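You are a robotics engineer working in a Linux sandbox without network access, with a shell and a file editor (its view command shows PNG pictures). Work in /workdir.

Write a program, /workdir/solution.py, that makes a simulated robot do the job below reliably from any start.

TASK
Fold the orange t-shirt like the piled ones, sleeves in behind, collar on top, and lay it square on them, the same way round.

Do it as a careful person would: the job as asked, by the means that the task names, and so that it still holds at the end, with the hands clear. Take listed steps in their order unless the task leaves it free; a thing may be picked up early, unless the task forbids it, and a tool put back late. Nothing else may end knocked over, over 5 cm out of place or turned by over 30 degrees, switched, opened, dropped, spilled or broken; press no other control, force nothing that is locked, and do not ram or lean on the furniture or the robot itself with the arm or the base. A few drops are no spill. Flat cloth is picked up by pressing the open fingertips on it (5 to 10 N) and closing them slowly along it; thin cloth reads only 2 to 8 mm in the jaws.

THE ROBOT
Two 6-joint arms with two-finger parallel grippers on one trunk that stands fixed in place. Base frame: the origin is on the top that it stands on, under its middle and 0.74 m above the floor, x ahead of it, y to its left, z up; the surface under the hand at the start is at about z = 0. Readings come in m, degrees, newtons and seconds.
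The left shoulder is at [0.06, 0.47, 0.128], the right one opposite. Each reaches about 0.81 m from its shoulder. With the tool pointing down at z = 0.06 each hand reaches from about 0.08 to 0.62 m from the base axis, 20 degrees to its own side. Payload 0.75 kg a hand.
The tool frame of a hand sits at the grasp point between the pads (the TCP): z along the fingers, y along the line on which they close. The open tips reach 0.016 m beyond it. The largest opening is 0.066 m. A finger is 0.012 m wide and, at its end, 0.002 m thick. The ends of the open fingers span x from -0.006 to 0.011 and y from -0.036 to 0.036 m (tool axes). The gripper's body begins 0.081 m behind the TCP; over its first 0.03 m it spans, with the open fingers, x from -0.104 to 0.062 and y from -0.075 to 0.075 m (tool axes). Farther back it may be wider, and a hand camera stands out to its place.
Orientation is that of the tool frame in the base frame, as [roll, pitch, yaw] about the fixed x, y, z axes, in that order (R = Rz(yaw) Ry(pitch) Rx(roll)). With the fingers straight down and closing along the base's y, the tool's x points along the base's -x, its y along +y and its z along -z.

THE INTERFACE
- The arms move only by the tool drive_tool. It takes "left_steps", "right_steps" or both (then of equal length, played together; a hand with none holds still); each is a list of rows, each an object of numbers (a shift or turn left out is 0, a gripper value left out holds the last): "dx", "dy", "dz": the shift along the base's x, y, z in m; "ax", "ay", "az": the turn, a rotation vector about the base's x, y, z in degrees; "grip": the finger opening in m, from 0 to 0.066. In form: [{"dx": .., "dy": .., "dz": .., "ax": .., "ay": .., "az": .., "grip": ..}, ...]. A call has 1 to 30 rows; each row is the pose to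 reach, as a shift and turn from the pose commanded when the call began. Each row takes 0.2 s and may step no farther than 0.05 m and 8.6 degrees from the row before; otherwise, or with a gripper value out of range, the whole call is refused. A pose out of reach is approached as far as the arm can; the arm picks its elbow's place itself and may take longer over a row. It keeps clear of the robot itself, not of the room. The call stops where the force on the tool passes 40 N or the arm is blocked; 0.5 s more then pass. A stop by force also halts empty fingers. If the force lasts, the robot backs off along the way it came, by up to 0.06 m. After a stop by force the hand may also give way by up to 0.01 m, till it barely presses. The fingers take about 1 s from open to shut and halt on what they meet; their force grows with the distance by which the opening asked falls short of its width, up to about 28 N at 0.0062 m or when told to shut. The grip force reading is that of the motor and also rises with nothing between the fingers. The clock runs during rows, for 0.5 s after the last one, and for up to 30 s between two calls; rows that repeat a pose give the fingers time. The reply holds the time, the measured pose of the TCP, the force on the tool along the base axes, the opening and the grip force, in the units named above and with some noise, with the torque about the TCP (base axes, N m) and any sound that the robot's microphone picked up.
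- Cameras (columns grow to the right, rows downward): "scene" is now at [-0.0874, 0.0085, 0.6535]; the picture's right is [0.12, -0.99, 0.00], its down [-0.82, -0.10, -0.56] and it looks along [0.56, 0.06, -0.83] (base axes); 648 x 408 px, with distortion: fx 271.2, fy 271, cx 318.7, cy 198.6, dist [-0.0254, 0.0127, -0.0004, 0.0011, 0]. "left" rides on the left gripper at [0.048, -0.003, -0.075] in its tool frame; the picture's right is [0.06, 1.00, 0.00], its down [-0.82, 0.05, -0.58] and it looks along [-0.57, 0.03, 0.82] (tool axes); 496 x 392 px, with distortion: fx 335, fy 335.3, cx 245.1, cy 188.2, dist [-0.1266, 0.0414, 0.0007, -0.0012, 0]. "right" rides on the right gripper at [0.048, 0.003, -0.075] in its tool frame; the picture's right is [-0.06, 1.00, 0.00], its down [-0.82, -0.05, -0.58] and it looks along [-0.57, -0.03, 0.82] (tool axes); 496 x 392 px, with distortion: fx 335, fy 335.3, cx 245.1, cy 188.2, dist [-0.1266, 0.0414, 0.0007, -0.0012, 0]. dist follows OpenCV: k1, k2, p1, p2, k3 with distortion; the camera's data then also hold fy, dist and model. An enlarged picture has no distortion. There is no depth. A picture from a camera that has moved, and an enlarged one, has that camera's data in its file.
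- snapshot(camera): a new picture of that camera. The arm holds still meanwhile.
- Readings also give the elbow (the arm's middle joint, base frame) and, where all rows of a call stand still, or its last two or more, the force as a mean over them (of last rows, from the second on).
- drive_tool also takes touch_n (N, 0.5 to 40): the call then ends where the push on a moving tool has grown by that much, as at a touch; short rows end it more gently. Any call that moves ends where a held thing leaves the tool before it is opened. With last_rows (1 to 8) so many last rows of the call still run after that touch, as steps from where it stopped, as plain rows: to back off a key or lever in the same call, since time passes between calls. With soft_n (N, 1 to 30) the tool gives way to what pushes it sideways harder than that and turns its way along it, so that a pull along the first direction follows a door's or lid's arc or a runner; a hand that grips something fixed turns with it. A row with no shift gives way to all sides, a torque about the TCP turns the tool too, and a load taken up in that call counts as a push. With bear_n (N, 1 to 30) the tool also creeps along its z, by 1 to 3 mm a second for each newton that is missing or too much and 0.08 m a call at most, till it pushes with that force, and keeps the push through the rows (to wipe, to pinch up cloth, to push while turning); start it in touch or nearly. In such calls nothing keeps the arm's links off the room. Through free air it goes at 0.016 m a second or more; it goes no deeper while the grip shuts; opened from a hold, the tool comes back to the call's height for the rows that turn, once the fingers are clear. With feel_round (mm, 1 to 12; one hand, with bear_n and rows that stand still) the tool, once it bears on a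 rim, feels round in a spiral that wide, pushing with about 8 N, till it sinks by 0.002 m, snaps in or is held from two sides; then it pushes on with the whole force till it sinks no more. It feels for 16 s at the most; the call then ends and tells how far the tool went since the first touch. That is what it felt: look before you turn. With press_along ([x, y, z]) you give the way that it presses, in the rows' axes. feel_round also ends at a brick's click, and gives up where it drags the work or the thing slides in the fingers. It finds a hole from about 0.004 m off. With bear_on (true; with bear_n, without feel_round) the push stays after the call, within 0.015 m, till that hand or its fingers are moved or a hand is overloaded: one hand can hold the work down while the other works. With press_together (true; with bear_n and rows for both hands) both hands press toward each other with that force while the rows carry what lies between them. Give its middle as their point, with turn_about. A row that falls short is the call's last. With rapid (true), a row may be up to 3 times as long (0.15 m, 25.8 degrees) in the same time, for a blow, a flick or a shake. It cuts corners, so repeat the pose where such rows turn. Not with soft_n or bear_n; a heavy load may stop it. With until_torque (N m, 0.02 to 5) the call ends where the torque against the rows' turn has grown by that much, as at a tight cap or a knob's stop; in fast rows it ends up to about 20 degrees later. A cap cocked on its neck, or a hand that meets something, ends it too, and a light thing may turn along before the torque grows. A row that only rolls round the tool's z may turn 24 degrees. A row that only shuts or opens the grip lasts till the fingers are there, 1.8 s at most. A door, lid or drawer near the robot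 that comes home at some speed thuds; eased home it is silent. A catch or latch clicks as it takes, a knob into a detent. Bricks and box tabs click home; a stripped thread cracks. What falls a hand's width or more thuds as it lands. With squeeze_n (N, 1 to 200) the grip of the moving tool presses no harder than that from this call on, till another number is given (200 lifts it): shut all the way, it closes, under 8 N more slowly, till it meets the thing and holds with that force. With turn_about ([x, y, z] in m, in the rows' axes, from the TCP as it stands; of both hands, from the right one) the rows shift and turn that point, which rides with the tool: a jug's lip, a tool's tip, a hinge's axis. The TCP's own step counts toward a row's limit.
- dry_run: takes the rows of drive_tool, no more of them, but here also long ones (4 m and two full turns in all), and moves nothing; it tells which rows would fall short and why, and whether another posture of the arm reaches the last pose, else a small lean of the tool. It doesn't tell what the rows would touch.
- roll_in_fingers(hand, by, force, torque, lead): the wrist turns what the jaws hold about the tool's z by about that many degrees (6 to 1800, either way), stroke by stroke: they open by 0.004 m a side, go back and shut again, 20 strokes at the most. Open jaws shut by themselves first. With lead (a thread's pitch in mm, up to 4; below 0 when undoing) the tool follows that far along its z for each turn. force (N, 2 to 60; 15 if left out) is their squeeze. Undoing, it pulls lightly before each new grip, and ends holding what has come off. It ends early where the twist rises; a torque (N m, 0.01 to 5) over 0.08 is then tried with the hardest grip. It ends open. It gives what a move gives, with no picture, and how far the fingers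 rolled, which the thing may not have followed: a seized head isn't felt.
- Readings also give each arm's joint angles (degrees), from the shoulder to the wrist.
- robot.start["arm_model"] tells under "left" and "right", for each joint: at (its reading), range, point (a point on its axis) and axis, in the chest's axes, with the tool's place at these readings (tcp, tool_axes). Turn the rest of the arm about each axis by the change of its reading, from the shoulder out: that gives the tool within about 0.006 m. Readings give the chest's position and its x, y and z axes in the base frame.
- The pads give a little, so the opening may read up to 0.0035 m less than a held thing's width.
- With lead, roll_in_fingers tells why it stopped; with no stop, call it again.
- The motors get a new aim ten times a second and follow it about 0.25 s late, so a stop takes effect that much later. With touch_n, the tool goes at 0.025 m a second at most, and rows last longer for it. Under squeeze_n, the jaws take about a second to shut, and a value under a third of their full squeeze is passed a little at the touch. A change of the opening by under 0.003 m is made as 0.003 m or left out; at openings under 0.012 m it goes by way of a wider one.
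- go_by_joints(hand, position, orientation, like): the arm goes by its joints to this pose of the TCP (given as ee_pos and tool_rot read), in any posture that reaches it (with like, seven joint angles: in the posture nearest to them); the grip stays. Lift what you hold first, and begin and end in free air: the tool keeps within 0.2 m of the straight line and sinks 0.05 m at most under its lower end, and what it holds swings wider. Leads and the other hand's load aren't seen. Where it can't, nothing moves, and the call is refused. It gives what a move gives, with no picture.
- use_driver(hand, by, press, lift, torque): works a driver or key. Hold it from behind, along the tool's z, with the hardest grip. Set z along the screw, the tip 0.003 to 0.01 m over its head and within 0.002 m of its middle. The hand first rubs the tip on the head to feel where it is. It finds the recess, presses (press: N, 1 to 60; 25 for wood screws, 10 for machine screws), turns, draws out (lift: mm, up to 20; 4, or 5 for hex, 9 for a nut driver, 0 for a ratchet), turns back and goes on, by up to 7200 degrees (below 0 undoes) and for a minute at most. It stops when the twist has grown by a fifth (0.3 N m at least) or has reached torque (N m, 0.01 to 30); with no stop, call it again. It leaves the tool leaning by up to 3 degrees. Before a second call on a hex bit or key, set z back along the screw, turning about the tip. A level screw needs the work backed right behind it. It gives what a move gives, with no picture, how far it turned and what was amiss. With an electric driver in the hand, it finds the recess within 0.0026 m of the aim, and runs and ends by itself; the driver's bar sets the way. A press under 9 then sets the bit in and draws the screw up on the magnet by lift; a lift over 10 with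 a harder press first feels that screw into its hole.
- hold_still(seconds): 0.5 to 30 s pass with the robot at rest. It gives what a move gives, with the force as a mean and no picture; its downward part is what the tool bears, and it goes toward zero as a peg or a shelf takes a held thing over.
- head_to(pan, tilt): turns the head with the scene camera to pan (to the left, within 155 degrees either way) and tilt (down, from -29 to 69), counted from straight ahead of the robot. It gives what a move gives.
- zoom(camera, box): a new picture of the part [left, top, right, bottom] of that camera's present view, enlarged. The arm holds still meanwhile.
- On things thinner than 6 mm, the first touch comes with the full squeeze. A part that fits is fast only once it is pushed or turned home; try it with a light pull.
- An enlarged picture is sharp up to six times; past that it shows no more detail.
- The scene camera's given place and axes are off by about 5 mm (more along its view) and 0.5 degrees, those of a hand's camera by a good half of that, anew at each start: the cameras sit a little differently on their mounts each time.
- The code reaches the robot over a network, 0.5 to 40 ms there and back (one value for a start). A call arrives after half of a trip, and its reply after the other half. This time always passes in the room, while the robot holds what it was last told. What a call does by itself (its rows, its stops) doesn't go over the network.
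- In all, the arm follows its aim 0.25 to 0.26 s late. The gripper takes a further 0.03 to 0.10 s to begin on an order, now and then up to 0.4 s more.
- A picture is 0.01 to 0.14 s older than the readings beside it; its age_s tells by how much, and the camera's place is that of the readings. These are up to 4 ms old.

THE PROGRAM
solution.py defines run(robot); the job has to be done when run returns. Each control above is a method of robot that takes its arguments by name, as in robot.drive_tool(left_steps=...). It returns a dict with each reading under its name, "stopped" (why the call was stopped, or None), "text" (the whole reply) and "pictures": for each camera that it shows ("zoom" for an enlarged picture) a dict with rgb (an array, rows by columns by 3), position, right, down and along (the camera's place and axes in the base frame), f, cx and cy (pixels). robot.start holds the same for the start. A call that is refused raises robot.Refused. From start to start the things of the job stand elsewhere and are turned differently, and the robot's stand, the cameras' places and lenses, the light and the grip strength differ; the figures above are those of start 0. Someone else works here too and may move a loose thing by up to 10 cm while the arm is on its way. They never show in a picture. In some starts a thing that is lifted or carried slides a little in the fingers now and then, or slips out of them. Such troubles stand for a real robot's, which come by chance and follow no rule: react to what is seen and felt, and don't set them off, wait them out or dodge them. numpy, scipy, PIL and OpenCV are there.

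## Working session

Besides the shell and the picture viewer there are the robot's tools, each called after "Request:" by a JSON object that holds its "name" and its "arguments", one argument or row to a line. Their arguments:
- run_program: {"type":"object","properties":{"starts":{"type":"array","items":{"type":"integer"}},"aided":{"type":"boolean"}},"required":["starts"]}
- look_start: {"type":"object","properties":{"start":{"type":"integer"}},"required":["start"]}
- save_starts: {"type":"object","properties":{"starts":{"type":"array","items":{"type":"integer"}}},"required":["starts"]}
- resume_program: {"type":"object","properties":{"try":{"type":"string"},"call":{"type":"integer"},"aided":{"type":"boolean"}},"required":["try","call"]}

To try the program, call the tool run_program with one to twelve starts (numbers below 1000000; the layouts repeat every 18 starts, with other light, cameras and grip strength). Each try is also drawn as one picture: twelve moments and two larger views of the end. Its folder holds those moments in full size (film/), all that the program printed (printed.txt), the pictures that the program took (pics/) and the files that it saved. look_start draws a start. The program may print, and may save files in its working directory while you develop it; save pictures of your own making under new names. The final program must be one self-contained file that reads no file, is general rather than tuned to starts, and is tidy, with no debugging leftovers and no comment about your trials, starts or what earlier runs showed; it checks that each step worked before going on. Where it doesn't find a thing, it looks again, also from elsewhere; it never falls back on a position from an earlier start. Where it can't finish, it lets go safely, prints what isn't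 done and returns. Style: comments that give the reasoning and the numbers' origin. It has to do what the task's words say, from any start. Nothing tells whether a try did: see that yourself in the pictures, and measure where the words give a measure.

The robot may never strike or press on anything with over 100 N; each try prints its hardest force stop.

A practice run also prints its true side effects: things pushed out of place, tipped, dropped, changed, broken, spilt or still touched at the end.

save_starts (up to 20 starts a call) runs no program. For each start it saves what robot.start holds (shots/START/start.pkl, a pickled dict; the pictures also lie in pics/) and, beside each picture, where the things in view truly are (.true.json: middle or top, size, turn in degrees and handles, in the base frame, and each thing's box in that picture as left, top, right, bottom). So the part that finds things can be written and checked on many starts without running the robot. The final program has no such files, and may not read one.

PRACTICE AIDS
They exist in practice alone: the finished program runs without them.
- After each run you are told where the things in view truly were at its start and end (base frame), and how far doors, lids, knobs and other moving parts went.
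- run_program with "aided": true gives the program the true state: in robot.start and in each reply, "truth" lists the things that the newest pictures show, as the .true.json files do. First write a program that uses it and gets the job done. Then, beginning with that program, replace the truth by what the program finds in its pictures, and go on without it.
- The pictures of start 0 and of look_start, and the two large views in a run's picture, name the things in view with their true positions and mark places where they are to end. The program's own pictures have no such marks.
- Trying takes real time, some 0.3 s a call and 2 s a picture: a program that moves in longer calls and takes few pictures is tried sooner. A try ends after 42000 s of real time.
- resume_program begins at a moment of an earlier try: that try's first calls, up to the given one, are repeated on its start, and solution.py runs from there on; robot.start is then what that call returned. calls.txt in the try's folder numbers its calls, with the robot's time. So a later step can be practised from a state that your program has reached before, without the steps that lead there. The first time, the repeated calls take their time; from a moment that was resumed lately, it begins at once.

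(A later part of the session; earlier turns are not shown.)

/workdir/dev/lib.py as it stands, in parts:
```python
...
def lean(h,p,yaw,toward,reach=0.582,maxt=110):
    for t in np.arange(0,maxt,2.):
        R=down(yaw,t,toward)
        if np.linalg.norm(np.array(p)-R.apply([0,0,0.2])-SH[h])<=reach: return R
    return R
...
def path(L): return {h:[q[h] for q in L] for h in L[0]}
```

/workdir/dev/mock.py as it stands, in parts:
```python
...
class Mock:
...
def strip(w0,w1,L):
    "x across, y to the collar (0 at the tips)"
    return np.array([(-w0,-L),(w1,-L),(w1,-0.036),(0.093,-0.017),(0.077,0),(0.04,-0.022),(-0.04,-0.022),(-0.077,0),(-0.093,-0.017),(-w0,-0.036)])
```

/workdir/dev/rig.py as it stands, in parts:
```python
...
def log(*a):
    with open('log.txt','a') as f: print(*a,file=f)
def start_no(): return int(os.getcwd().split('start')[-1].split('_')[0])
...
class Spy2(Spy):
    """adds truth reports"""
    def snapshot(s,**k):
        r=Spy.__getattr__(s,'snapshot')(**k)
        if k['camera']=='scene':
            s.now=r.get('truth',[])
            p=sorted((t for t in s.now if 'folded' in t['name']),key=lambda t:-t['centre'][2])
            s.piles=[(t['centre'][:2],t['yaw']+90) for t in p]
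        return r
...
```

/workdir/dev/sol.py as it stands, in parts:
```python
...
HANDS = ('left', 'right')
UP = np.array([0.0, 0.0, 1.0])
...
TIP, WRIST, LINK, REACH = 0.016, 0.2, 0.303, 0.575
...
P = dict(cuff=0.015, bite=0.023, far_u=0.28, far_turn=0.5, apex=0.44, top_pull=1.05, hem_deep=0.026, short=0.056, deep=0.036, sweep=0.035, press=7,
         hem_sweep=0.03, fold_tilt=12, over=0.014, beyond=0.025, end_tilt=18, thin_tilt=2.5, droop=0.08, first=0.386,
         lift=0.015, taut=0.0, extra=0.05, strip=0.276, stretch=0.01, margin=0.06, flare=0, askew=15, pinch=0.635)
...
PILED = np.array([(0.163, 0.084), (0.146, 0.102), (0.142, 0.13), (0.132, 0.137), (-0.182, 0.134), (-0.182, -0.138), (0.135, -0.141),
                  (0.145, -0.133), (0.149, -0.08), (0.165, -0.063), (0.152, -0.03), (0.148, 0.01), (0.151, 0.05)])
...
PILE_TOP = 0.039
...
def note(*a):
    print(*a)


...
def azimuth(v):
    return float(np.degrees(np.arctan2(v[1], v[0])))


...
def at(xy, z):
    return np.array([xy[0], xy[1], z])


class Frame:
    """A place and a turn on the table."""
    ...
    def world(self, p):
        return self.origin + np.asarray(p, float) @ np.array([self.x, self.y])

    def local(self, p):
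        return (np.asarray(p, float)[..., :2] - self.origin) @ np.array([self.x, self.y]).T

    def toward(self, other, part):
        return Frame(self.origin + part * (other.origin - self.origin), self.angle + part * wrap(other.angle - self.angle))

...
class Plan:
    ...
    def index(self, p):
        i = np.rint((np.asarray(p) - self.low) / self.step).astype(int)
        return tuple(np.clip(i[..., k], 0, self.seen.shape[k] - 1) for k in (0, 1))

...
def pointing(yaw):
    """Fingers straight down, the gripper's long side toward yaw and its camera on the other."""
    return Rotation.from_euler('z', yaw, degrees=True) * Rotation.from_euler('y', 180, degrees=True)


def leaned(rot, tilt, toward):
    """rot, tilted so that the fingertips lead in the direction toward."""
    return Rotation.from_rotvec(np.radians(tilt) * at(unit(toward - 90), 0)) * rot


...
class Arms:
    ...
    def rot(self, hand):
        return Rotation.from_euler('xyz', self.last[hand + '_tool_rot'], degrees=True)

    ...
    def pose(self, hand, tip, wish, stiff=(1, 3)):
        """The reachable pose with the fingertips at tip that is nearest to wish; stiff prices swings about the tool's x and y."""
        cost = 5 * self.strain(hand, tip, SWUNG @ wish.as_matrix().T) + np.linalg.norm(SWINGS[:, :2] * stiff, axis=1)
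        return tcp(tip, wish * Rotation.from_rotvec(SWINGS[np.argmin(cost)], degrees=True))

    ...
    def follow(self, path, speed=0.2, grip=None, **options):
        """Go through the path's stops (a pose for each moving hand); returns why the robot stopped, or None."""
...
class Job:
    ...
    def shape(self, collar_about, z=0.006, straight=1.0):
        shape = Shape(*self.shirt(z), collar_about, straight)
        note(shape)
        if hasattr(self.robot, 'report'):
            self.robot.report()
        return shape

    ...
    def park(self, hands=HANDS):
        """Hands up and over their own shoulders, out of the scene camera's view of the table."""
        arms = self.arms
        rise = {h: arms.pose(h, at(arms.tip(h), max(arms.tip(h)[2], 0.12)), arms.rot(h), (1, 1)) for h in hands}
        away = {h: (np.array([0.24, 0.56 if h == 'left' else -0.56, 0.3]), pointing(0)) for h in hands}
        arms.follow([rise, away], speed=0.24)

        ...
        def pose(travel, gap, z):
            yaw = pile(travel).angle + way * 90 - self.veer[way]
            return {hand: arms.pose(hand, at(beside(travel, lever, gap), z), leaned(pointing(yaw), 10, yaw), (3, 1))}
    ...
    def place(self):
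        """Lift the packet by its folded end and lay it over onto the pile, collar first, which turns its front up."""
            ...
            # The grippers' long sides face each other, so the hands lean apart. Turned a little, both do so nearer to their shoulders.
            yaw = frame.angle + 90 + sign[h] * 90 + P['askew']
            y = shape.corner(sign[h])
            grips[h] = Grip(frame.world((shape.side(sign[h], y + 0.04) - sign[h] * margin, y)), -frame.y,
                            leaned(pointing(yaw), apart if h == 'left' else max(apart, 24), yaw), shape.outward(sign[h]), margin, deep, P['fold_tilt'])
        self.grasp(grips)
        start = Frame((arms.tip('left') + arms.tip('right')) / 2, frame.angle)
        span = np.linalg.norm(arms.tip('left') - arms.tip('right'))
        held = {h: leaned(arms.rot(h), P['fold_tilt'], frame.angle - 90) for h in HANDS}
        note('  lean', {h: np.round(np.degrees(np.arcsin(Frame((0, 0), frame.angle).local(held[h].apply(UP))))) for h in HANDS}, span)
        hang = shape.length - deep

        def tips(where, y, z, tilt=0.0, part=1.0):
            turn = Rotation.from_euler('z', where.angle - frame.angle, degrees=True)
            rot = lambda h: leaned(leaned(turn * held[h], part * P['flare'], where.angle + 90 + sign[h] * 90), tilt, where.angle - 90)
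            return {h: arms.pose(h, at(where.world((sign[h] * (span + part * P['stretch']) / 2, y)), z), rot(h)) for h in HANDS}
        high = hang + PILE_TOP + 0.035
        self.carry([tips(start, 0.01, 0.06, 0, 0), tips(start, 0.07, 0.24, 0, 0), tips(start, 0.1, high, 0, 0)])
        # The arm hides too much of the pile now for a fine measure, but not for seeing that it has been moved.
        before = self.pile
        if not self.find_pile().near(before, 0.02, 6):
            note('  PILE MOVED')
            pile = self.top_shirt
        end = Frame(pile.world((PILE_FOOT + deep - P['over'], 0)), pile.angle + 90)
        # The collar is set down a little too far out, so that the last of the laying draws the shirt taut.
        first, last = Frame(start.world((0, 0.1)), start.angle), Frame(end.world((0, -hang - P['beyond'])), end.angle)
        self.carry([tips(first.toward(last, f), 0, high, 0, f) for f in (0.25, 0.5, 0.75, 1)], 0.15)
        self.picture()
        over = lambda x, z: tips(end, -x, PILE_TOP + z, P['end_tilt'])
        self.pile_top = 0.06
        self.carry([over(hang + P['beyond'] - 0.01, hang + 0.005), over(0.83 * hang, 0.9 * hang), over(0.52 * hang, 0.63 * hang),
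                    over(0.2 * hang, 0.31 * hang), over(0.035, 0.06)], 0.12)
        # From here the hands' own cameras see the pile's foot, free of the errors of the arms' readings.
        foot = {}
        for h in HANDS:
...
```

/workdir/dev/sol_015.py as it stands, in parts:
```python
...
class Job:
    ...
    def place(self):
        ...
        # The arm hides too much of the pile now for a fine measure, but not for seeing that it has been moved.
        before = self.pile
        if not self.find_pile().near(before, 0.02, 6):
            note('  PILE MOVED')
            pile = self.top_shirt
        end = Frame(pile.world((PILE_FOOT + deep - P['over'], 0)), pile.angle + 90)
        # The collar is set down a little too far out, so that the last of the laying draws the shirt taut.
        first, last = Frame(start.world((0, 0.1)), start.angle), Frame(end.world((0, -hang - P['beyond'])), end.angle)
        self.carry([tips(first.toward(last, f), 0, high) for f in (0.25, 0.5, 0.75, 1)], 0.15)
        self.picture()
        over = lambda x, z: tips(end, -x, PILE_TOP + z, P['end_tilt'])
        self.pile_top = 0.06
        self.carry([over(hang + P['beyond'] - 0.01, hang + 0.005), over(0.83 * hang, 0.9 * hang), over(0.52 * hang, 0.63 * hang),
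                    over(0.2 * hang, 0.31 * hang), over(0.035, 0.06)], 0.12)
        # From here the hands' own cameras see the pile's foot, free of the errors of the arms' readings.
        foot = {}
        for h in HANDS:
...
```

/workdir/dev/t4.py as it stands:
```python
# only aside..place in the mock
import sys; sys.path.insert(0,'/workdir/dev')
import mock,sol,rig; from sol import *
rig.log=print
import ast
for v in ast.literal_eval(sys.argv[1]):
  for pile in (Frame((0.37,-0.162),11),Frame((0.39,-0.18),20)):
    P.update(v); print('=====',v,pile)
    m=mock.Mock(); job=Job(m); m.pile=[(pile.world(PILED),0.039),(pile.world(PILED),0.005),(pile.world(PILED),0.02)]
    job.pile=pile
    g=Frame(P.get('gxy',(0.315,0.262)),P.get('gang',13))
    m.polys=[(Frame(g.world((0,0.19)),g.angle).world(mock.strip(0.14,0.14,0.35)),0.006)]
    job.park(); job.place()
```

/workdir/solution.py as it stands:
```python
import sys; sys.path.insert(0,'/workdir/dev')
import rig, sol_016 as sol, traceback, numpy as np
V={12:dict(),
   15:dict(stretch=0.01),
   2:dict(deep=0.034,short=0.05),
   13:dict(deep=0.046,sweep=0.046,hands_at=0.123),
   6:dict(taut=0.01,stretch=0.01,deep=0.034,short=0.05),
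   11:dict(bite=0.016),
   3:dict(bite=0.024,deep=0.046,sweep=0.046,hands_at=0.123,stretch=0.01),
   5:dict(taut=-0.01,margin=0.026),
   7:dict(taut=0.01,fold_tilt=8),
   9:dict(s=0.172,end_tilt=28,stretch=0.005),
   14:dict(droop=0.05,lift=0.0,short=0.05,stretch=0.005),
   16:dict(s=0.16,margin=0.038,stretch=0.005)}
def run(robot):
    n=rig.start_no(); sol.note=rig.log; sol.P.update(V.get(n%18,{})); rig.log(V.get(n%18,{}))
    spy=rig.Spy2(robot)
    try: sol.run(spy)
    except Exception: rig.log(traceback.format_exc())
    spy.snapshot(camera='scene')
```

```bash
cd /workdir && python - <<'EOF'
s=open('dev/sol.py').read()
s=s.replace("""        held = {h: leaned(arms.rot(h), P['fold_tilt'], frame.angle - 90) for h in HANDS}
""","""        held = {h: leaned(arms.rot(h), np.degrees(np.arcsin(arms.rot(h).apply(UP)[:2] @ frame.y)), frame.angle - 90) for h in HANDS}
""").replace("end_tilt=18","end_tilt=16")
open('dev/sol.py','w').write(s)
EOF
timeout 550 python dev/t4.py "[{'margin':0.06,'flare':0,'askew':15},{'margin':0.06,'flare':10,'askew':15},{'margin':0.075,'flare':0,'askew':15},{'margin':0.045,'flare':12,'askew':10},{'margin':0.03,'flare':15,'askew':0}]" 2>&1 | grep -E '!!|^t|Error|Failed|=====|lean' | cut -c1-150
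```

```text
===== {'margin': 0.06, 'flare': 0, 'askew': 15} Frame([ 0.37  -0.162], 11.0)
  lean {'left': array([-21.,   0.]), 'right': array([23.,  1.])} 0.1568913537011841
   !! gap place.carry ((0.026), ((0), (0)), ((0.42), (0.17), (0.15)), ((0.26), (0.13), (0.15)))
   !! gap place.carry ((0.028), ((0), (0)), ((0.48), (0.07), (0.39)), ((0.43), (-0.09), (0.4)))
   !! pole place.release ((0.024), 'left', 23, ((0.15), (-0.11), (0.08)))
   !! pole place.release ((0.024), 'left', 23, ((0.15), (-0.11), (0.11)))
   !! pole release.park ((0.024), 'left', 23, ((0.15), (-0.11), (0.14)))
   !! own base release.park ((0.025), 'right', 12, ((0.2), (-0.36), (0.18)))
===== {'margin': 0.06, 'flare': 0, 'askew': 15} Frame([ 0.39 -0.18], 20.0)
  lean {'left': array([-21.,   0.]), 'right': array([23.,  1.])} 0.1568913537011841
   !! gap place.carry ((0.026), ((0), (0)), ((0.42), (0.17), (0.15)), ((0.26), (0.13), (0.15)))
   !! gap place.carry ((0.026), ((0), (0)), ((0.49), (0.05), (0.39)), ((0.48), (-0.13), (0.4)))
===== {'margin': 0.06, 'flare': 10, 'askew': 15} Frame([ 0.37  -0.162], 11.0)
  lean {'left': array([-21.,   0.]), 'right': array([23.,  1.])} 0.1568913537011841
   !! gap place.carry ((0.026), ((0), (0)), ((0.42), (0.17), (0.15)), ((0.26), (0.13), (0.15)))
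   !! pole place.release ((0.02), 'left', 23, ((0.15), (-0.11), (0.08)))
   !! pole place.release ((0.021), 'left', 23, ((0.15), (-0.11), (0.11)))
   !! pole release.park ((0.021), 'left', 23, ((0.15), (-0.11), (0.14)))
   !! own base release.park ((0.012), 'right', 12, ((0.2), (-0.36), (0.18)))
===== {'margin': 0.06, 'flare': 10, 'askew': 15} Frame([ 0.39 -0.18], 20.0)
  lean {'left': array([-21.,   0.]), 'right': array([23.,  1.])} 0.1568913537011841
   !! gap place.carry ((0.026), ((0), (0)), ((0.42), (0.17), (0.15)), ((0.26), (0.13), (0.15)))
   !! pole place.release ((0.017), 'left', 22, ((0.16), (-0.17), (0.08)))
   !! pole place.release ((0.014), 'left', 22, ((0.16), (-0.16), (0.14)))
   !! pole release.park ((0.014), 'left', 22, ((0.16), (-0.16), (0.14)))
===== {'margin': 0.075, 'flare': 0, 'askew': 15} Frame([ 0.37  -0.162], 11.0)
   !! gap grasp.touch_down ((0.03), ((0), (0)), ((0.42), (0.13), (0.05)), ((0.28), (0.1), (0.05)))
   !! gap grasp.touch_down ((0.03), ((0), (0)), ((0.42), (0.13), (0.02)), ((0.28), (0.1), (0.02)))
   !! gap touch_down.bear ((0.03), ((0), (0)), ((0.42), (0.13), (0.02)), ((0.28), (0.1), (0.02)))
   !! gap place.grasp ((0.03), ((0), (0)), ((0.42), (0.13), (0.02)), ((0.28), (0.1), (0.02)))
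  lean {'left': array([-27.,   0.]), 'right': array([27.,  2.])} 0.12591385093465188
   !! gap place.carry ((0.021), ((0), (0)), ((0.41), (0.17), (0.16)), ((0.28), (0.14), (0.16)))
   !! gap place.carry ((0.025), ((0), (0)), ((0.48), (0.04), (0.39)), ((0.45), (-0.1), (0.4)))
   !! pole place.release ((0.022), 'left', 23, ((0.15), (-0.13), (0.08)))
   !! pole place.release ((0.022), 'left', 23, ((0.15), (-0.13), (0.11)))
   !! pole release.park ((0.022), 'left', 23, ((0.15), (-0.13), (0.14)))
   !! own base release.park ((0.026), 'right', 12, ((0.2), (-0.35), (0.18)))
===== {'margin': 0.075, 'flare': 0, 'askew': 15} Frame([ 0.39 -0.18], 20.0)
   !! gap grasp.touch_down ((0.03), ((0), (0)), ((0.42), (0.13), (0.05)), ((0.28), (0.1), (0.05)))
   !! gap grasp.touch_down ((0.03), ((0), (0)), ((0.42), (0.13), (0.02)), ((0.28), (0.1), (0.02)))
   !! gap touch_down.bear ((0.03), ((0), (0)), ((0.42), (0.13), (0.02)), ((0.28), (0.1), (0.02)))
   !! gap place.grasp ((0.03), ((0), (0)), ((0.42), (0.13), (0.02)), ((0.28), (0.1), (0.02)))
  lean {'left': array([-27.,   0.]), 'right': array([27.,  2.])} 0.12591385093465188
   !! gap place.carry ((0.021), ((0), (0)), ((0.41), (0.17), (0.16)), ((0.28), (0.14), (0.16)))
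===== {'margin': 0.045, 'flare': 12, 'askew': 10} Frame([ 0.37  -0.162], 11.0)
  lean {'left': array([-13.,   0.]), 'right': array([24.,  1.])} 0.18684275548825105
   !! pole place.release ((0.02), 'left', 23, ((0.15), (-0.1), (0.08)))
   !! pole place.release ((0.02), 'left', 23, ((0.15), (-0.1), (0.11)))
   !! pole release.park ((0.02), 'left', 23, ((0.15), (-0.1), (0.14)))
   !! own base release.park ((0.009), 'right', 12, ((0.2), (-0.37), (0.18)))
===== {'margin': 0.045, 'flare': 12, 'askew': 10} Frame([ 0.39 -0.18], 20.0)
  lean {'left': array([-13.,   0.]), 'right': array([24.,  1.])} 0.18684275548825105
   !! pole place.release ((0.019), 'left', 22, ((0.16), (-0.15), (0.08)))
   !! pole place.release ((0.021), 'left', 22, ((0.16), (-0.15), (0.11)))
   !! pole release.park ((0.024), 'left', 22, ((0.16), (-0.15), (0.14)))
===== {'margin': 0.03, 'flare': 15, 'askew': 0} Frame([ 0.37  -0.162], 11.0)
   !! pole grasp.aim ((0.019), 'right', 24, ((0.15), (0.04), (0.14)))
   !! pole grasp.aim ((0.029), 'right', 24, ((0.16), (0.05), (0.11)))
  lean {'left': array([-4.,  0.]), 'right': array([24.,  1.])} 0.21482098086281012
   !! pole place.release ((0.017), 'left', 23, ((0.15), (-0.09), (0.08)))
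   !! own base place.release ((0.02), 'right', 12, ((0.19), (-0.32), (0.08)))
   !! pole place.release ((0.017), 'left', 23, ((0.15), (-0.09), (0.11)))
   !! own base place.release ((0.02), 'right', 12, ((0.19), (-0.32), (0.11)))
   !! pole release.park ((0.017), 'left', 23, ((0.15), (-0.09), (0.14)))
   !! own base release.park ((0.005), 'right', 12, ((0.2), (-0.37), (0.17)))
===== {'margin': 0.03, 'flare': 15, 'askew': 0} Frame([ 0.39 -0.18], 20.0)
   !! pole grasp.aim ((0.019), 'right', 24, ((0.15), (0.04), (0.14)))
   !! pole grasp.aim ((0.029), 'right', 24, ((0.16), (0.05), (0.11)))
  lean {'left': array([-4.,  0.]), 'right': array([24.,  1.])} 0.21482098086281012
   !! pole place.release ((0.016), 'left', 22, ((0.16), (-0.14), (0.08)))
   !! pole place.release ((0.02), 'left', 22, ((0.16), (-0.14), (0.11)))
   !! pole release.park ((0.024), 'left', 22, ((0.16), (-0.14), (0.14)))
```

```bash
cd /workdir && python - <<'EOF'
s=open('dev/sol.py').read()
s=s.replace("""        away = {h: (np.array([0.24, 0.56 if h == 'left' else -0.56, 0.3]), pointing(0)) for h in hands}
        arms.follow([rise, away], speed=0.24)""","""        # From close to the robot the straight way would graze the arm's own foot.
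        out = {h: (np.maximum(rise[h][0], (0.23, -1, 0)), rise[h][1]) for h in hands}
        away = {h: (np.array([0.24, 0.56 if h == 'left' else -0.56, 0.3]), pointing(0)) for h in hands}
        arms.follow([rise, out, away] if min(rise[h][0][0] for h in hands) < 0.2 else [rise, away], speed=0.24)""")
open('dev/sol.py','w').write(s)
EOF
timeout 550 python dev/t2.py 2>&1 | grep -E '!!|^t |Error|Failed|=====' | awk '!/\(\(0.0(2[0-9]?|3[0-9]?)\)/' | cut -c1-170
```

```text
===== {'margin': 0.03, 'flare': 15}
   !! gap release.park ((0.012), ((0), (12)), ((0.23), (0.15), (0.14)), ((0.43), (0.13), (0.13)))
t 239.90000000000015
===== {'margin': 0.045, 'flare': 15, 'pinch': 0.7}
   !! gap release.park ((0.012), ((0), (12)), ((0.23), (0.15), (0.14)), ((0.43), (0.13), (0.13)))
t 240.40000000000018
===== {'margin': 0.06, 'flare': 12}
   !! gap release.park ((0.012), ((0), (12)), ((0.23), (0.15), (0.14)), ((0.43), (0.13), (0.13)))
   !! gap place.carry ((0.014), ((0), (0)), ((0.42), (0.18), (0.2)), ((0.27), (0.14), (0.19)))
t 238.20000000000016
===== {'margin': 0.075, 'flare': 0, 'droop': 0.05}
   !! first_side.carry left 1 [0.57 0.22 0.66] j5 133 ... [0.57 0.22 0.66] j5 133
   !! gap release.park ((0.012), ((0), (12)), ((0.23), (0.15), (0.14)), ((0.43), (0.13), (0.13)))
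   !! gap place.carry ((0.014), ((0), (0)), ((0.41), (0.17), (0.16)), ((0.28), (0.13), (0.16)))
   !! place.carry left 1 [ 0.54 -0.07  0.38] j5 126 ... [ 0.54 -0.07  0.38] j5 126
t 240.20000000000016
===== {'margin': 0.06, 'flare': 0}
   !! first_side.carry left 1 [0.57 0.22 0.66] j5 133 ... [0.57 0.22 0.66] j5 133
   !! gap release.park ((0.012), ((0), (12)), ((0.23), (0.15), (0.14)), ((0.43), (0.13), (0.13)))
   !! gap place.carry ((0.014), ((0), (0)), ((0.42), (0.18), (0.2)), ((0.27), (0.14), (0.19)))
t 240.00000000000014
```

```bash
cd /workdir && python - <<'EOF'
s=open('dev/sol.py').read()
s=s.replace("""        out = {h: (np.maximum(rise[h][0], (0.23, -1, 0)), rise[h][1]) for h in hands}
""","""        short = 0.21 - min(rise[h][0][0] for h in hands)
        out = {h: arms.pose(h, at(arms.tip(h) + (short, 0, 0), max(arms.tip(h)[2], 0.12)), rise[h][1], (1, 1)) for h in hands}
""").replace("[rise, out, away] if min(rise[h][0][0] for h in hands) < 0.2 else [rise, away]","[rise, out, away] if short > 0.01 else [rise, away]")
open('dev/sol.py','w').write(s)
EOF
cat > dev/t5.py <<'EOF'
import sys; sys.path.insert(0,'/workdir/dev')
import mock,sol,rig; from sol import *
import ast
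sol.note=lambda *a:None
for v in ast.literal_eval(sys.argv[1]):
  for pile in (Frame((0.37,-0.162),11),):
    P.update(v); print('=====',v,pile)
    m=mock.Mock(); job=Job(m); m.pile=[(pile.world(PILED),0.039),(pile.world(PILED),0.005),(pile.world(PILED),0.02)]
    job.pile=pile
    g=Frame(P.get('gxy',(0.315,0.262)),P.get('gang',13))
    m.polys=[(Frame(g.world((0,0.19)),g.angle).world(mock.strip(0.14,0.14,0.35)),0.006)]
    oc=job.carry
    def carry(path,*a):
        for st in path:
            tip={h:st[h][0]+st[h][1].apply(TIP*UP) for h in HANDS}
            f=Frame((0,0),azimuth(tip['left']-tip['right']))
            print('  ',round(f.angle),*[f"{h[0]} {np.round(tip[h],2)} lean(x,y) {np.round(np.degrees(np.arcsin(f.local(st[h][1].apply(UP)))))} close z {np.degrees(np.arcsin(st[h][1].apply([0,1,0])[2])):.0f}" for h in HANDS])
        oc(path,*a)
    job.carry=carry
    job.park(); job.place()
EOF
timeout 550 python dev/t5.py "[{'margin':0.06,'flare':0,'askew':15},{'margin':0.028,'flare':0,'askew':0}]" 2>&1 | cut -c1-190
```

```text
===== {'margin': 0.06, 'flare': 0, 'askew': 15} Frame([ 0.37  -0.162], 11.0)
   13 l [0.42 0.15 0.06] lean(x,y) [-21.   0.] close z -6 r [0.27 0.11 0.06] lean(x,y) [21.  7.] close z 1
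   13 l [0.41 0.2  0.24] lean(x,y) [-19.  -5.] close z -1 r [0.26 0.17 0.24] lean(x,y) [14. 44.] close z 32
   13 l [0.4  0.23 0.39] lean(x,y) [ -7. -30.] close z 25 r [0.25 0.2  0.39] lean(x,y) [ 5. 83.] close z 48
   !! gap carry.carry ((0.026), ((0), (0)), ((0.42), (0.17), (0.15)), ((0.26), (0.13), (0.15)))
   35 l [0.45 0.18 0.39] lean(x,y) [ -7. -37.] close z 30 r [0.32 0.08 0.39] lean(x,y) [36. 37.] close z 18
   57 l [0.48 0.11 0.39] lean(x,y) [ -3. -45.] close z 38 r [ 0.39 -0.02  0.39] lean(x,y) [ 39. -29.] close z -36
   79 l [0.51 0.04 0.39] lean(x,y) [ -3. -66.] close z 50 r [ 0.47 -0.12  0.39] lean(x,y) [ 31. -27.] close z -32
   101 l [ 0.53 -0.05  0.39] lean(x,y) [-61. -26.] close z 3 r [ 0.56 -0.21  0.39] lean(x,y) [ 28. -39.] close z -43
   !! gap carry.carry ((0.028), ((0), (0)), ((0.48), (0.07), (0.39)), ((0.43), (-0.09), (0.4)))
   101 l [ 0.52 -0.05  0.36] lean(x,y) [-45. -40.] close z 25 r [ 0.55 -0.21  0.36] lean(x,y) [ 27. -33.] close z -40
   101 l [ 0.45 -0.06  0.32] lean(x,y) [-39. -35.] close z 23 r [ 0.48 -0.23  0.32] lean(x,y) [ 23. -13.] close z -20
   101 l [ 0.36 -0.08  0.23] lean(x,y) [-33. -16.] close z 9 r [ 0.39 -0.24  0.23] lean(x,y) [ 23. -13.] close z -20
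   101 l [ 0.26 -0.1   0.14] lean(x,y) [-21. -15.] close z 9 r [ 0.29 -0.26  0.14] lean(x,y) [ 23. -13.] close z -20
   101 l [ 0.23 -0.1   0.1 ] lean(x,y) [-21. -15.] close z 9 r [ 0.26 -0.27  0.1 ] lean(x,y) [ 23. -13.] close z -20
   101 l [ 0.19 -0.11  0.06] lean(x,y) [-21. -15.] close z 9 r [ 0.22 -0.28  0.06] lean(x,y) [ 23. -13.] close z -20
   !! pole place.release ((0.024), 'left', 23, ((0.15), (-0.11), (0.08)))
   !! pole place.release ((0.024), 'left', 23, ((0.15), (-0.11), (0.11)))
   !! pole release.park ((0.024), 'left', 23, ((0.15), (-0.11), (0.14)))
===== {'margin': 0.028, 'flare': 0, 'askew': 0} Frame([ 0.37  -0.162], 11.0)
   !! pole grasp.aim ((0.017), 'right', 24, ((0.15), (0.04), (0.14)))
   !! pole grasp.aim ((0.027), 'right', 24, ((0.16), (0.05), (0.11)))
   13 l [0.45 0.15 0.06] lean(x,y) [-4.  0.] close z -0 r [0.24 0.1  0.06] lean(x,y) [24.  1.] close z 1
   13 l [0.44 0.21 0.24] lean(x,y) [-4.  0.] close z -0 r [0.23 0.16 0.24] lean(x,y) [23. 34.] close z 30
   13 l [0.43 0.24 0.39] lean(x,y) [ -1. -33.] close z 33 r [0.22 0.19 0.39] lean(x,y) [13. 70.] close z 57
   35 l [0.47 0.19 0.39] lean(x,y) [ -3. -39.] close z 39 r [0.29 0.07 0.39] lean(x,y) [23. 49.] close z 42
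   57 l [0.5  0.14 0.39] lean(x,y) [ -3. -45.] close z 45 r [ 0.37 -0.05  0.39] lean(x,y) [39. -5.] close z -4
   79 l [0.51 0.07 0.39] lean(x,y) [ -4. -60.] close z 59 r [ 0.47 -0.15  0.39] lean(x,y) [ 23. -29.] close z -26
   101 l [ 0.52 -0.02  0.39] lean(x,y) [-19. -71.] close z 67 r [ 0.57 -0.24  0.39] lean(x,y) [ 18. -41.] close z -37
   101 l [ 0.51 -0.02  0.36] lean(x,y) [-18. -72.] close z 73 r [ 0.56 -0.24  0.36] lean(x,y) [ 23. -32.] close z -31
   101 l [ 0.45 -0.03  0.32] lean(x,y) [-11. -75.] close z 75 r [ 0.49 -0.26  0.32] lean(x,y) [ 24. -14.] close z -15
   101 l [ 0.35 -0.05  0.23] lean(x,y) [-15. -42.] close z 42 r [ 0.39 -0.27  0.23] lean(x,y) [ 24. -14.] close z -15
   101 l [ 0.25 -0.07  0.14] lean(x,y) [ -7. -28.] close z 28 r [ 0.3  -0.29  0.14] lean(x,y) [ 24. -14.] close z -15
   101 l [ 0.23 -0.07  0.1 ] lean(x,y) [ -7. -16.] close z 16 r [ 0.27 -0.3   0.1 ] lean(x,y) [ 24. -14.] close z -15
   101 l [ 0.19 -0.08  0.06] lean(x,y) [ -4. -16.] close z 16 r [ 0.23 -0.31  0.06] lean(x,y) [ 24. -14.] close z -15
   !! pole place.release ((0.022), 'left', 22, ((0.15), (-0.09), (0.08)))
   !! own base place.release ((0.027), 'right', 12, ((0.19), (-0.32), (0.08)))
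   !! pole place.release ((0.021), 'left', 22, ((0.15), (-0.09), (0.11)))
   !! own base place.release ((0.027), 'right', 12, ((0.19), (-0.32), (0.11)))
   !! pole release.park ((0.022), 'left', 22, ((0.15), (-0.09), (0.14)))
   !! own base release.park ((0.027), 'right', 12, ((0.19), (-0.32), (0.14)))
```

```bash
cd /workdir && python - <<'EOF'
s=open('dev/sol.py').read()
old=s[s.index("        held = {h: leaned(arms.rot(h), np.degrees(np.arcsin"):s.index("        # The arm hides too much of the pile now")]
new='''        lean = {h: np.degrees(np.arcsin(-sign[h] * arms.rot(h).apply(UP)[:2] @ frame.x)) for h in HANDS}
        note('  lean', lean, span)
        hang = shape.length - deep

        def tips(where, y, z, tilt=0.0, part=1.0):
            """Where the reach is short the hands swing about the fold, which bends the cloth but does not wring it."""
            poses = {}
            for h in HANDS:
                inward = where.angle + 90 + sign[h] * 90
                wish = leaned(leaned(pointing(inward), lean[h] + part * P['flare'], inward), tilt, where.angle - 90)
                position, rot = arms.pose(h, at(where.world((sign[h] * (span + part * P['stretch']) / 2, y)), z), wish)
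                poses[h] = position, rot * Rotation.from_euler('z', -P['askew'], degrees=True)
            return poses
        high = hang + PILE_TOP + 0.035
        self.carry([tips(start, 0.01, 0.06, 0, 0), tips(start, 0.035, 0.17, 0, 0.3), tips(start, 0.05, 0.28, 0, 0.6), tips(start, 0.05, high)])
'''
s=s.replace(old,new).replace("first, last = Frame(start.world((0, 0.1)), start.angle)","first, last = Frame(start.world((0, 0.05)), start.angle)").replace("tips(first.toward(last, f), 0, high, 0, f)","tips(first.toward(last, f), 0, high)")
open('dev/sol.py','w').write(s)
EOF
timeout 550 python dev/t5.py "[{'margin':0.06,'flare':0,'askew':15},{'margin':0.075,'flare':0,'askew':15},{'margin':0.045,'flare':12,'askew':10}]" 2>&1 | cut -c1-190
```

```text
===== {'margin': 0.06, 'flare': 0, 'askew': 15} Frame([ 0.37  -0.162], 11.0)
   13 l [0.42 0.15 0.06] lean(x,y) [-21.   0.] close z -5 r [0.27 0.11 0.06] lean(x,y) [23.  6.] close z -1
   13 l [0.42 0.17 0.17] lean(x,y) [-21.   0.] close z -5 r [0.26 0.13 0.17] lean(x,y) [24. 21.] close z 12
   13 l [0.42 0.19 0.28] lean(x,y) [-17. -18.] close z 12 r [0.26 0.15 0.28] lean(x,y) [23. 39.] close z 25
   13 l [0.42 0.19 0.39] lean(x,y) [-16. -42.] close z 31 r [0.26 0.15 0.39] lean(x,y) [15. 63.] close z 40
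   35 l [0.46 0.14 0.39] lean(x,y) [-16. -42.] close z 31 r [0.32 0.04 0.39] lean(x,y) [26. 45.] close z 27
   57 l [0.49 0.09 0.39] lean(x,y) [-17. -45.] close z 32 r [ 0.4  -0.05  0.39] lean(x,y) [41. -6.] close z -15
   79 l [0.51 0.03 0.39] lean(x,y) [-13. -60.] close z 42 r [ 0.48 -0.14  0.39] lean(x,y) [ 25. -30.] close z -34
   101 l [ 0.53 -0.05  0.39] lean(x,y) [-44. -45.] close z 19 r [ 0.56 -0.21  0.39] lean(x,y) [ 17. -42.] close z -44
   101 l [ 0.52 -0.05  0.36] lean(x,y) [-32. -56.] close z 38 r [ 0.55 -0.21  0.36] lean(x,y) [ 22. -33.] close z -38
   101 l [ 0.45 -0.06  0.32] lean(x,y) [-29. -53.] close z 37 r [ 0.48 -0.23  0.32] lean(x,y) [ 23. -15.] close z -21
   101 l [ 0.36 -0.08  0.23] lean(x,y) [-26. -29.] close z 21 r [ 0.39 -0.24  0.23] lean(x,y) [ 23. -15.] close z -21
   101 l [ 0.26 -0.1   0.14] lean(x,y) [-21. -15.] close z 10 r [ 0.29 -0.26  0.14] lean(x,y) [ 23. -15.] close z -21
   101 l [ 0.23 -0.1   0.1 ] lean(x,y) [-21. -15.] close z 10 r [ 0.26 -0.27  0.1 ] lean(x,y) [ 23. -15.] close z -21
   101 l [ 0.19 -0.11  0.06] lean(x,y) [-21. -15.] close z 10 r [ 0.22 -0.28  0.06] lean(x,y) [ 23. -15.] close z -21
   !! pole place.release ((0.023), 'left', 23, ((0.15), (-0.11), (0.08)))
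   !! pole place.release ((0.022), 'left', 23, ((0.15), (-0.11), (0.11)))
   !! pole release.park ((0.022), 'left', 23, ((0.15), (-0.11), (0.14)))
===== {'margin': 0.075, 'flare': 0, 'askew': 15} Frame([ 0.37  -0.162], 11.0)
   !! gap grasp.touch_down ((0.03), ((0), (0)), ((0.42), (0.13), (0.05)), ((0.28), (0.1), (0.05)))
   !! gap grasp.touch_down ((0.03), ((0), (0)), ((0.42), (0.13), (0.02)), ((0.28), (0.1), (0.02)))
   !! gap touch_down.bear ((0.03), ((0), (0)), ((0.42), (0.13), (0.02)), ((0.28), (0.1), (0.02)))
   !! gap place.grasp ((0.03), ((0), (0)), ((0.42), (0.13), (0.02)), ((0.28), (0.1), (0.02)))
   13 l [0.41 0.14 0.06] lean(x,y) [-27.   0.] close z -7 r [0.29 0.11 0.06] lean(x,y) [27.  6.] close z -2
   13 l [0.4  0.17 0.17] lean(x,y) [-27.  -0.] close z -7 r [0.28 0.14 0.17] lean(x,y) [28. 21.] close z 10
   13 l [0.4  0.18 0.28] lean(x,y) [-26. -18.] close z 9 r [0.27 0.15 0.28] lean(x,y) [26. 39.] close z 23
   13 l [0.4  0.18 0.39] lean(x,y) [-20. -42.] close z 27 r [0.27 0.15 0.39] lean(x,y) [16. 63.] close z 37
   !! gap carry.carry ((0.031), ((0), (0)), ((0.42), (0.14), (0.05)), ((0.28), (0.11), (0.05)))
   35 l [0.45 0.13 0.39] lean(x,y) [-20. -42.] close z 27 r [0.33 0.05 0.39] lean(x,y) [35. 36.] close z 17
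   57 l [0.48 0.08 0.39] lean(x,y) [-19. -45.] close z 29 r [ 0.4  -0.04  0.39] lean(x,y) [45. -0.] close z -11
   79 l [0.51 0.01 0.39] lean(x,y) [-19. -57.] close z 34 r [ 0.48 -0.12  0.39] lean(x,y) [ 29. -30.] close z -34
   101 l [ 0.53 -0.06  0.39] lean(x,y) [-43. -47.] close z 16 r [ 0.56 -0.2   0.39] lean(x,y) [ 20. -42.] close z -44
   101 l [ 0.52 -0.06  0.36] lean(x,y) [-41. -46.] close z 29 r [ 0.55 -0.2   0.36] lean(x,y) [ 26. -32.] close z -38
   101 l [ 0.45 -0.08  0.32] lean(x,y) [-33. -49.] close z 32 r [ 0.48 -0.21  0.32] lean(x,y) [ 27. -14.] close z -22
   101 l [ 0.36 -0.1   0.23] lean(x,y) [-33. -22.] close z 15 r [ 0.39 -0.23  0.23] lean(x,y) [ 27. -14.] close z -22
   101 l [ 0.26 -0.11  0.14] lean(x,y) [-27. -14.] close z 9 r [ 0.29 -0.25  0.14] lean(x,y) [ 27. -14.] close z -22
   101 l [ 0.24 -0.12  0.1 ] lean(x,y) [-27. -14.] close z 9 r [ 0.26 -0.25  0.1 ] lean(x,y) [ 27. -14.] close z -22
   101 l [ 0.19 -0.13  0.06] lean(x,y) [-27. -14.] close z 9 r [ 0.22 -0.26  0.06] lean(x,y) [ 27. -14.] close z -22
   !! pole place.release ((0.021), 'left', 23, ((0.15), (-0.13), (0.08)))
   !! pole place.release ((0.021), 'left', 23, ((0.15), (-0.13), (0.11)))
   !! pole release.park ((0.021), 'left', 23, ((0.15), (-0.13), (0.14)))
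===== {'margin': 0.045, 'flare': 12, 'askew': 10} Frame([ 0.37  -0.162], 11.0)
   13 l [0.44 0.15 0.06] lean(x,y) [-13.   0.] close z -2 r [0.26 0.11 0.06] lean(x,y) [24.  3.] close z -1
   13 l [0.43 0.17 0.17] lean(x,y) [-16.  -0.] close z -3 r [0.25 0.13 0.17] lean(x,y) [26. 18.] close z 11
   13 l [0.43 0.19 0.28] lean(x,y) [-16. -21.] close z 16 r [0.25 0.14 0.28] lean(x,y) [28. 33.] close z 21
   13 l [0.43 0.19 0.39] lean(x,y) [-15. -45.] close z 35 r [0.24 0.14 0.39] lean(x,y) [26. 51.] close z 29
   35 l [0.47 0.15 0.39] lean(x,y) [-17. -45.] close z 34 r [0.31 0.04 0.39] lean(x,y) [38. 24.] close z 11
   57 l [0.49 0.1  0.39] lean(x,y) [-17. -45.] close z 34 r [ 0.39 -0.06  0.39] lean(x,y) [39. -3.] close z -9
   79 l [0.51 0.04 0.39] lean(x,y) [-19. -54.] close z 38 r [ 0.47 -0.15  0.39] lean(x,y) [ 37. -15.] close z -18
   101 l [ 0.52 -0.03  0.39] lean(x,y) [-36. -52.] close z 28 r [ 0.56 -0.23  0.39] lean(x,y) [ 31. -36.] close z -35
   101 l [ 0.52 -0.03  0.36] lean(x,y) [-31. -56.] close z 41 r [ 0.55 -0.23  0.36] lean(x,y) [ 34. -28.] close z -34
   101 l [ 0.45 -0.05  0.32] lean(x,y) [-32. -42.] close z 33 r [ 0.49 -0.24  0.32] lean(x,y) [ 36. -13.] close z -22
   101 l [ 0.35 -0.07  0.23] lean(x,y) [-28. -17.] close z 14 r [ 0.39 -0.26  0.23] lean(x,y) [ 36. -13.] close z -22
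   101 l [ 0.26 -0.08  0.14] lean(x,y) [-25. -14.] close z 12 r [ 0.29 -0.28  0.14] lean(x,y) [ 36. -13.] close z -22
   101 l [ 0.23 -0.09  0.1 ] lean(x,y) [-25. -14.] close z 12 r [ 0.27 -0.28  0.1 ] lean(x,y) [ 36. -13.] close z -22
   101 l [ 0.19 -0.1   0.06] lean(x,y) [-25. -14.] close z 12 r [ 0.23 -0.29  0.06] lean(x,y) [ 36. -13.] close z -22
   !! pole place.release ((0.019), 'left', 23, ((0.15), (-0.1), (0.08)))
   !! own base place.release ((0.028), 'right', 12, ((0.19), (-0.31), (0.08)))
   !! pole place.release ((0.019), 'left', 23, ((0.15), (-0.1), (0.11)))
   !! own base place.release ((0.028), 'right', 12, ((0.19), (-0.31), (0.11)))
   !! pole release.park ((0.019), 'left', 23, ((0.15), (-0.1), (0.14)))
   !! own base release.park ((0.028), 'right', 12, ((0.19), (-0.31), (0.14)))
```

```bash
cd /workdir && timeout 550 python dev/t2.py 2>&1 | grep -E '!!|^t |Error|Failed|=====' | awk '!/\(\(0.0(2[0-9]?|3[0-9]?)\)/' | cut -c1-170; cp dev/sol.py dev/sol_017.py; cat > dev/wrap_017.py <<'EOF'
import sys; sys.path.insert(0,'/workdir/dev')
import rig, sol_017 as sol, traceback, numpy as np
V={33:dict(margin=0.06),
   45:dict(margin=0.075),
   0:dict(margin=0.03,flare=15,askew=0),
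   1:dict(margin=0.045,askew=10,droop=0.05),
   2:dict(margin=0.045,flare=12,askew=10,pinch=0.7),
   4:dict(margin=0.06,extra=0.038),
   6:dict(margin=0.06,flare=10,extra=0.062),
   8:dict(margin=0.075,droop=0.05,pinch=0.7),
   10:dict(margin=0.075,flare=8),
   12:dict(margin=0.06,flare=10,droop=0.05),
   14:dict(margin=0.045,flare=12,askew=10,extra=0.062),
   17:dict(margin=0.06,stretch=0.0)}
def run(robot):
    n=rig.start_no(); sol.note=rig.log; sol.P.update(V.get(n,{})); rig.log(V.get(n,{}))
    spy=rig.Spy2(robot)
    try: sol.run(spy)
    except Exception: rig.log(traceback.format_exc())
    spy.snapshot(camera='scene')
EOF
cp dev/wrap_017.py solution.py
```

```text
===== {'margin': 0.03, 'flare': 15}
t 238.5000000000001
===== {'margin': 0.045, 'flare': 15, 'pinch': 0.7}
t 240.00000000000017
===== {'margin': 0.06, 'flare': 12}
t 237.20000000000016
===== {'margin': 0.075, 'flare': 0, 'droop': 0.05}
   !! first_side.carry left 1 [0.57 0.22 0.66] j5 133 ... [0.57 0.22 0.66] j5 133
   !! place.carry left 1 [ 0.54 -0.07  0.38] j5 129 ... [ 0.54 -0.07  0.38] j5 129
t 239.2000000000002
===== {'margin': 0.06, 'flare': 0}
   !! first_side.carry left 1 [0.57 0.22 0.66] j5 133 ... [0.57 0.22 0.66] j5 133
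t 239.20000000000016
```

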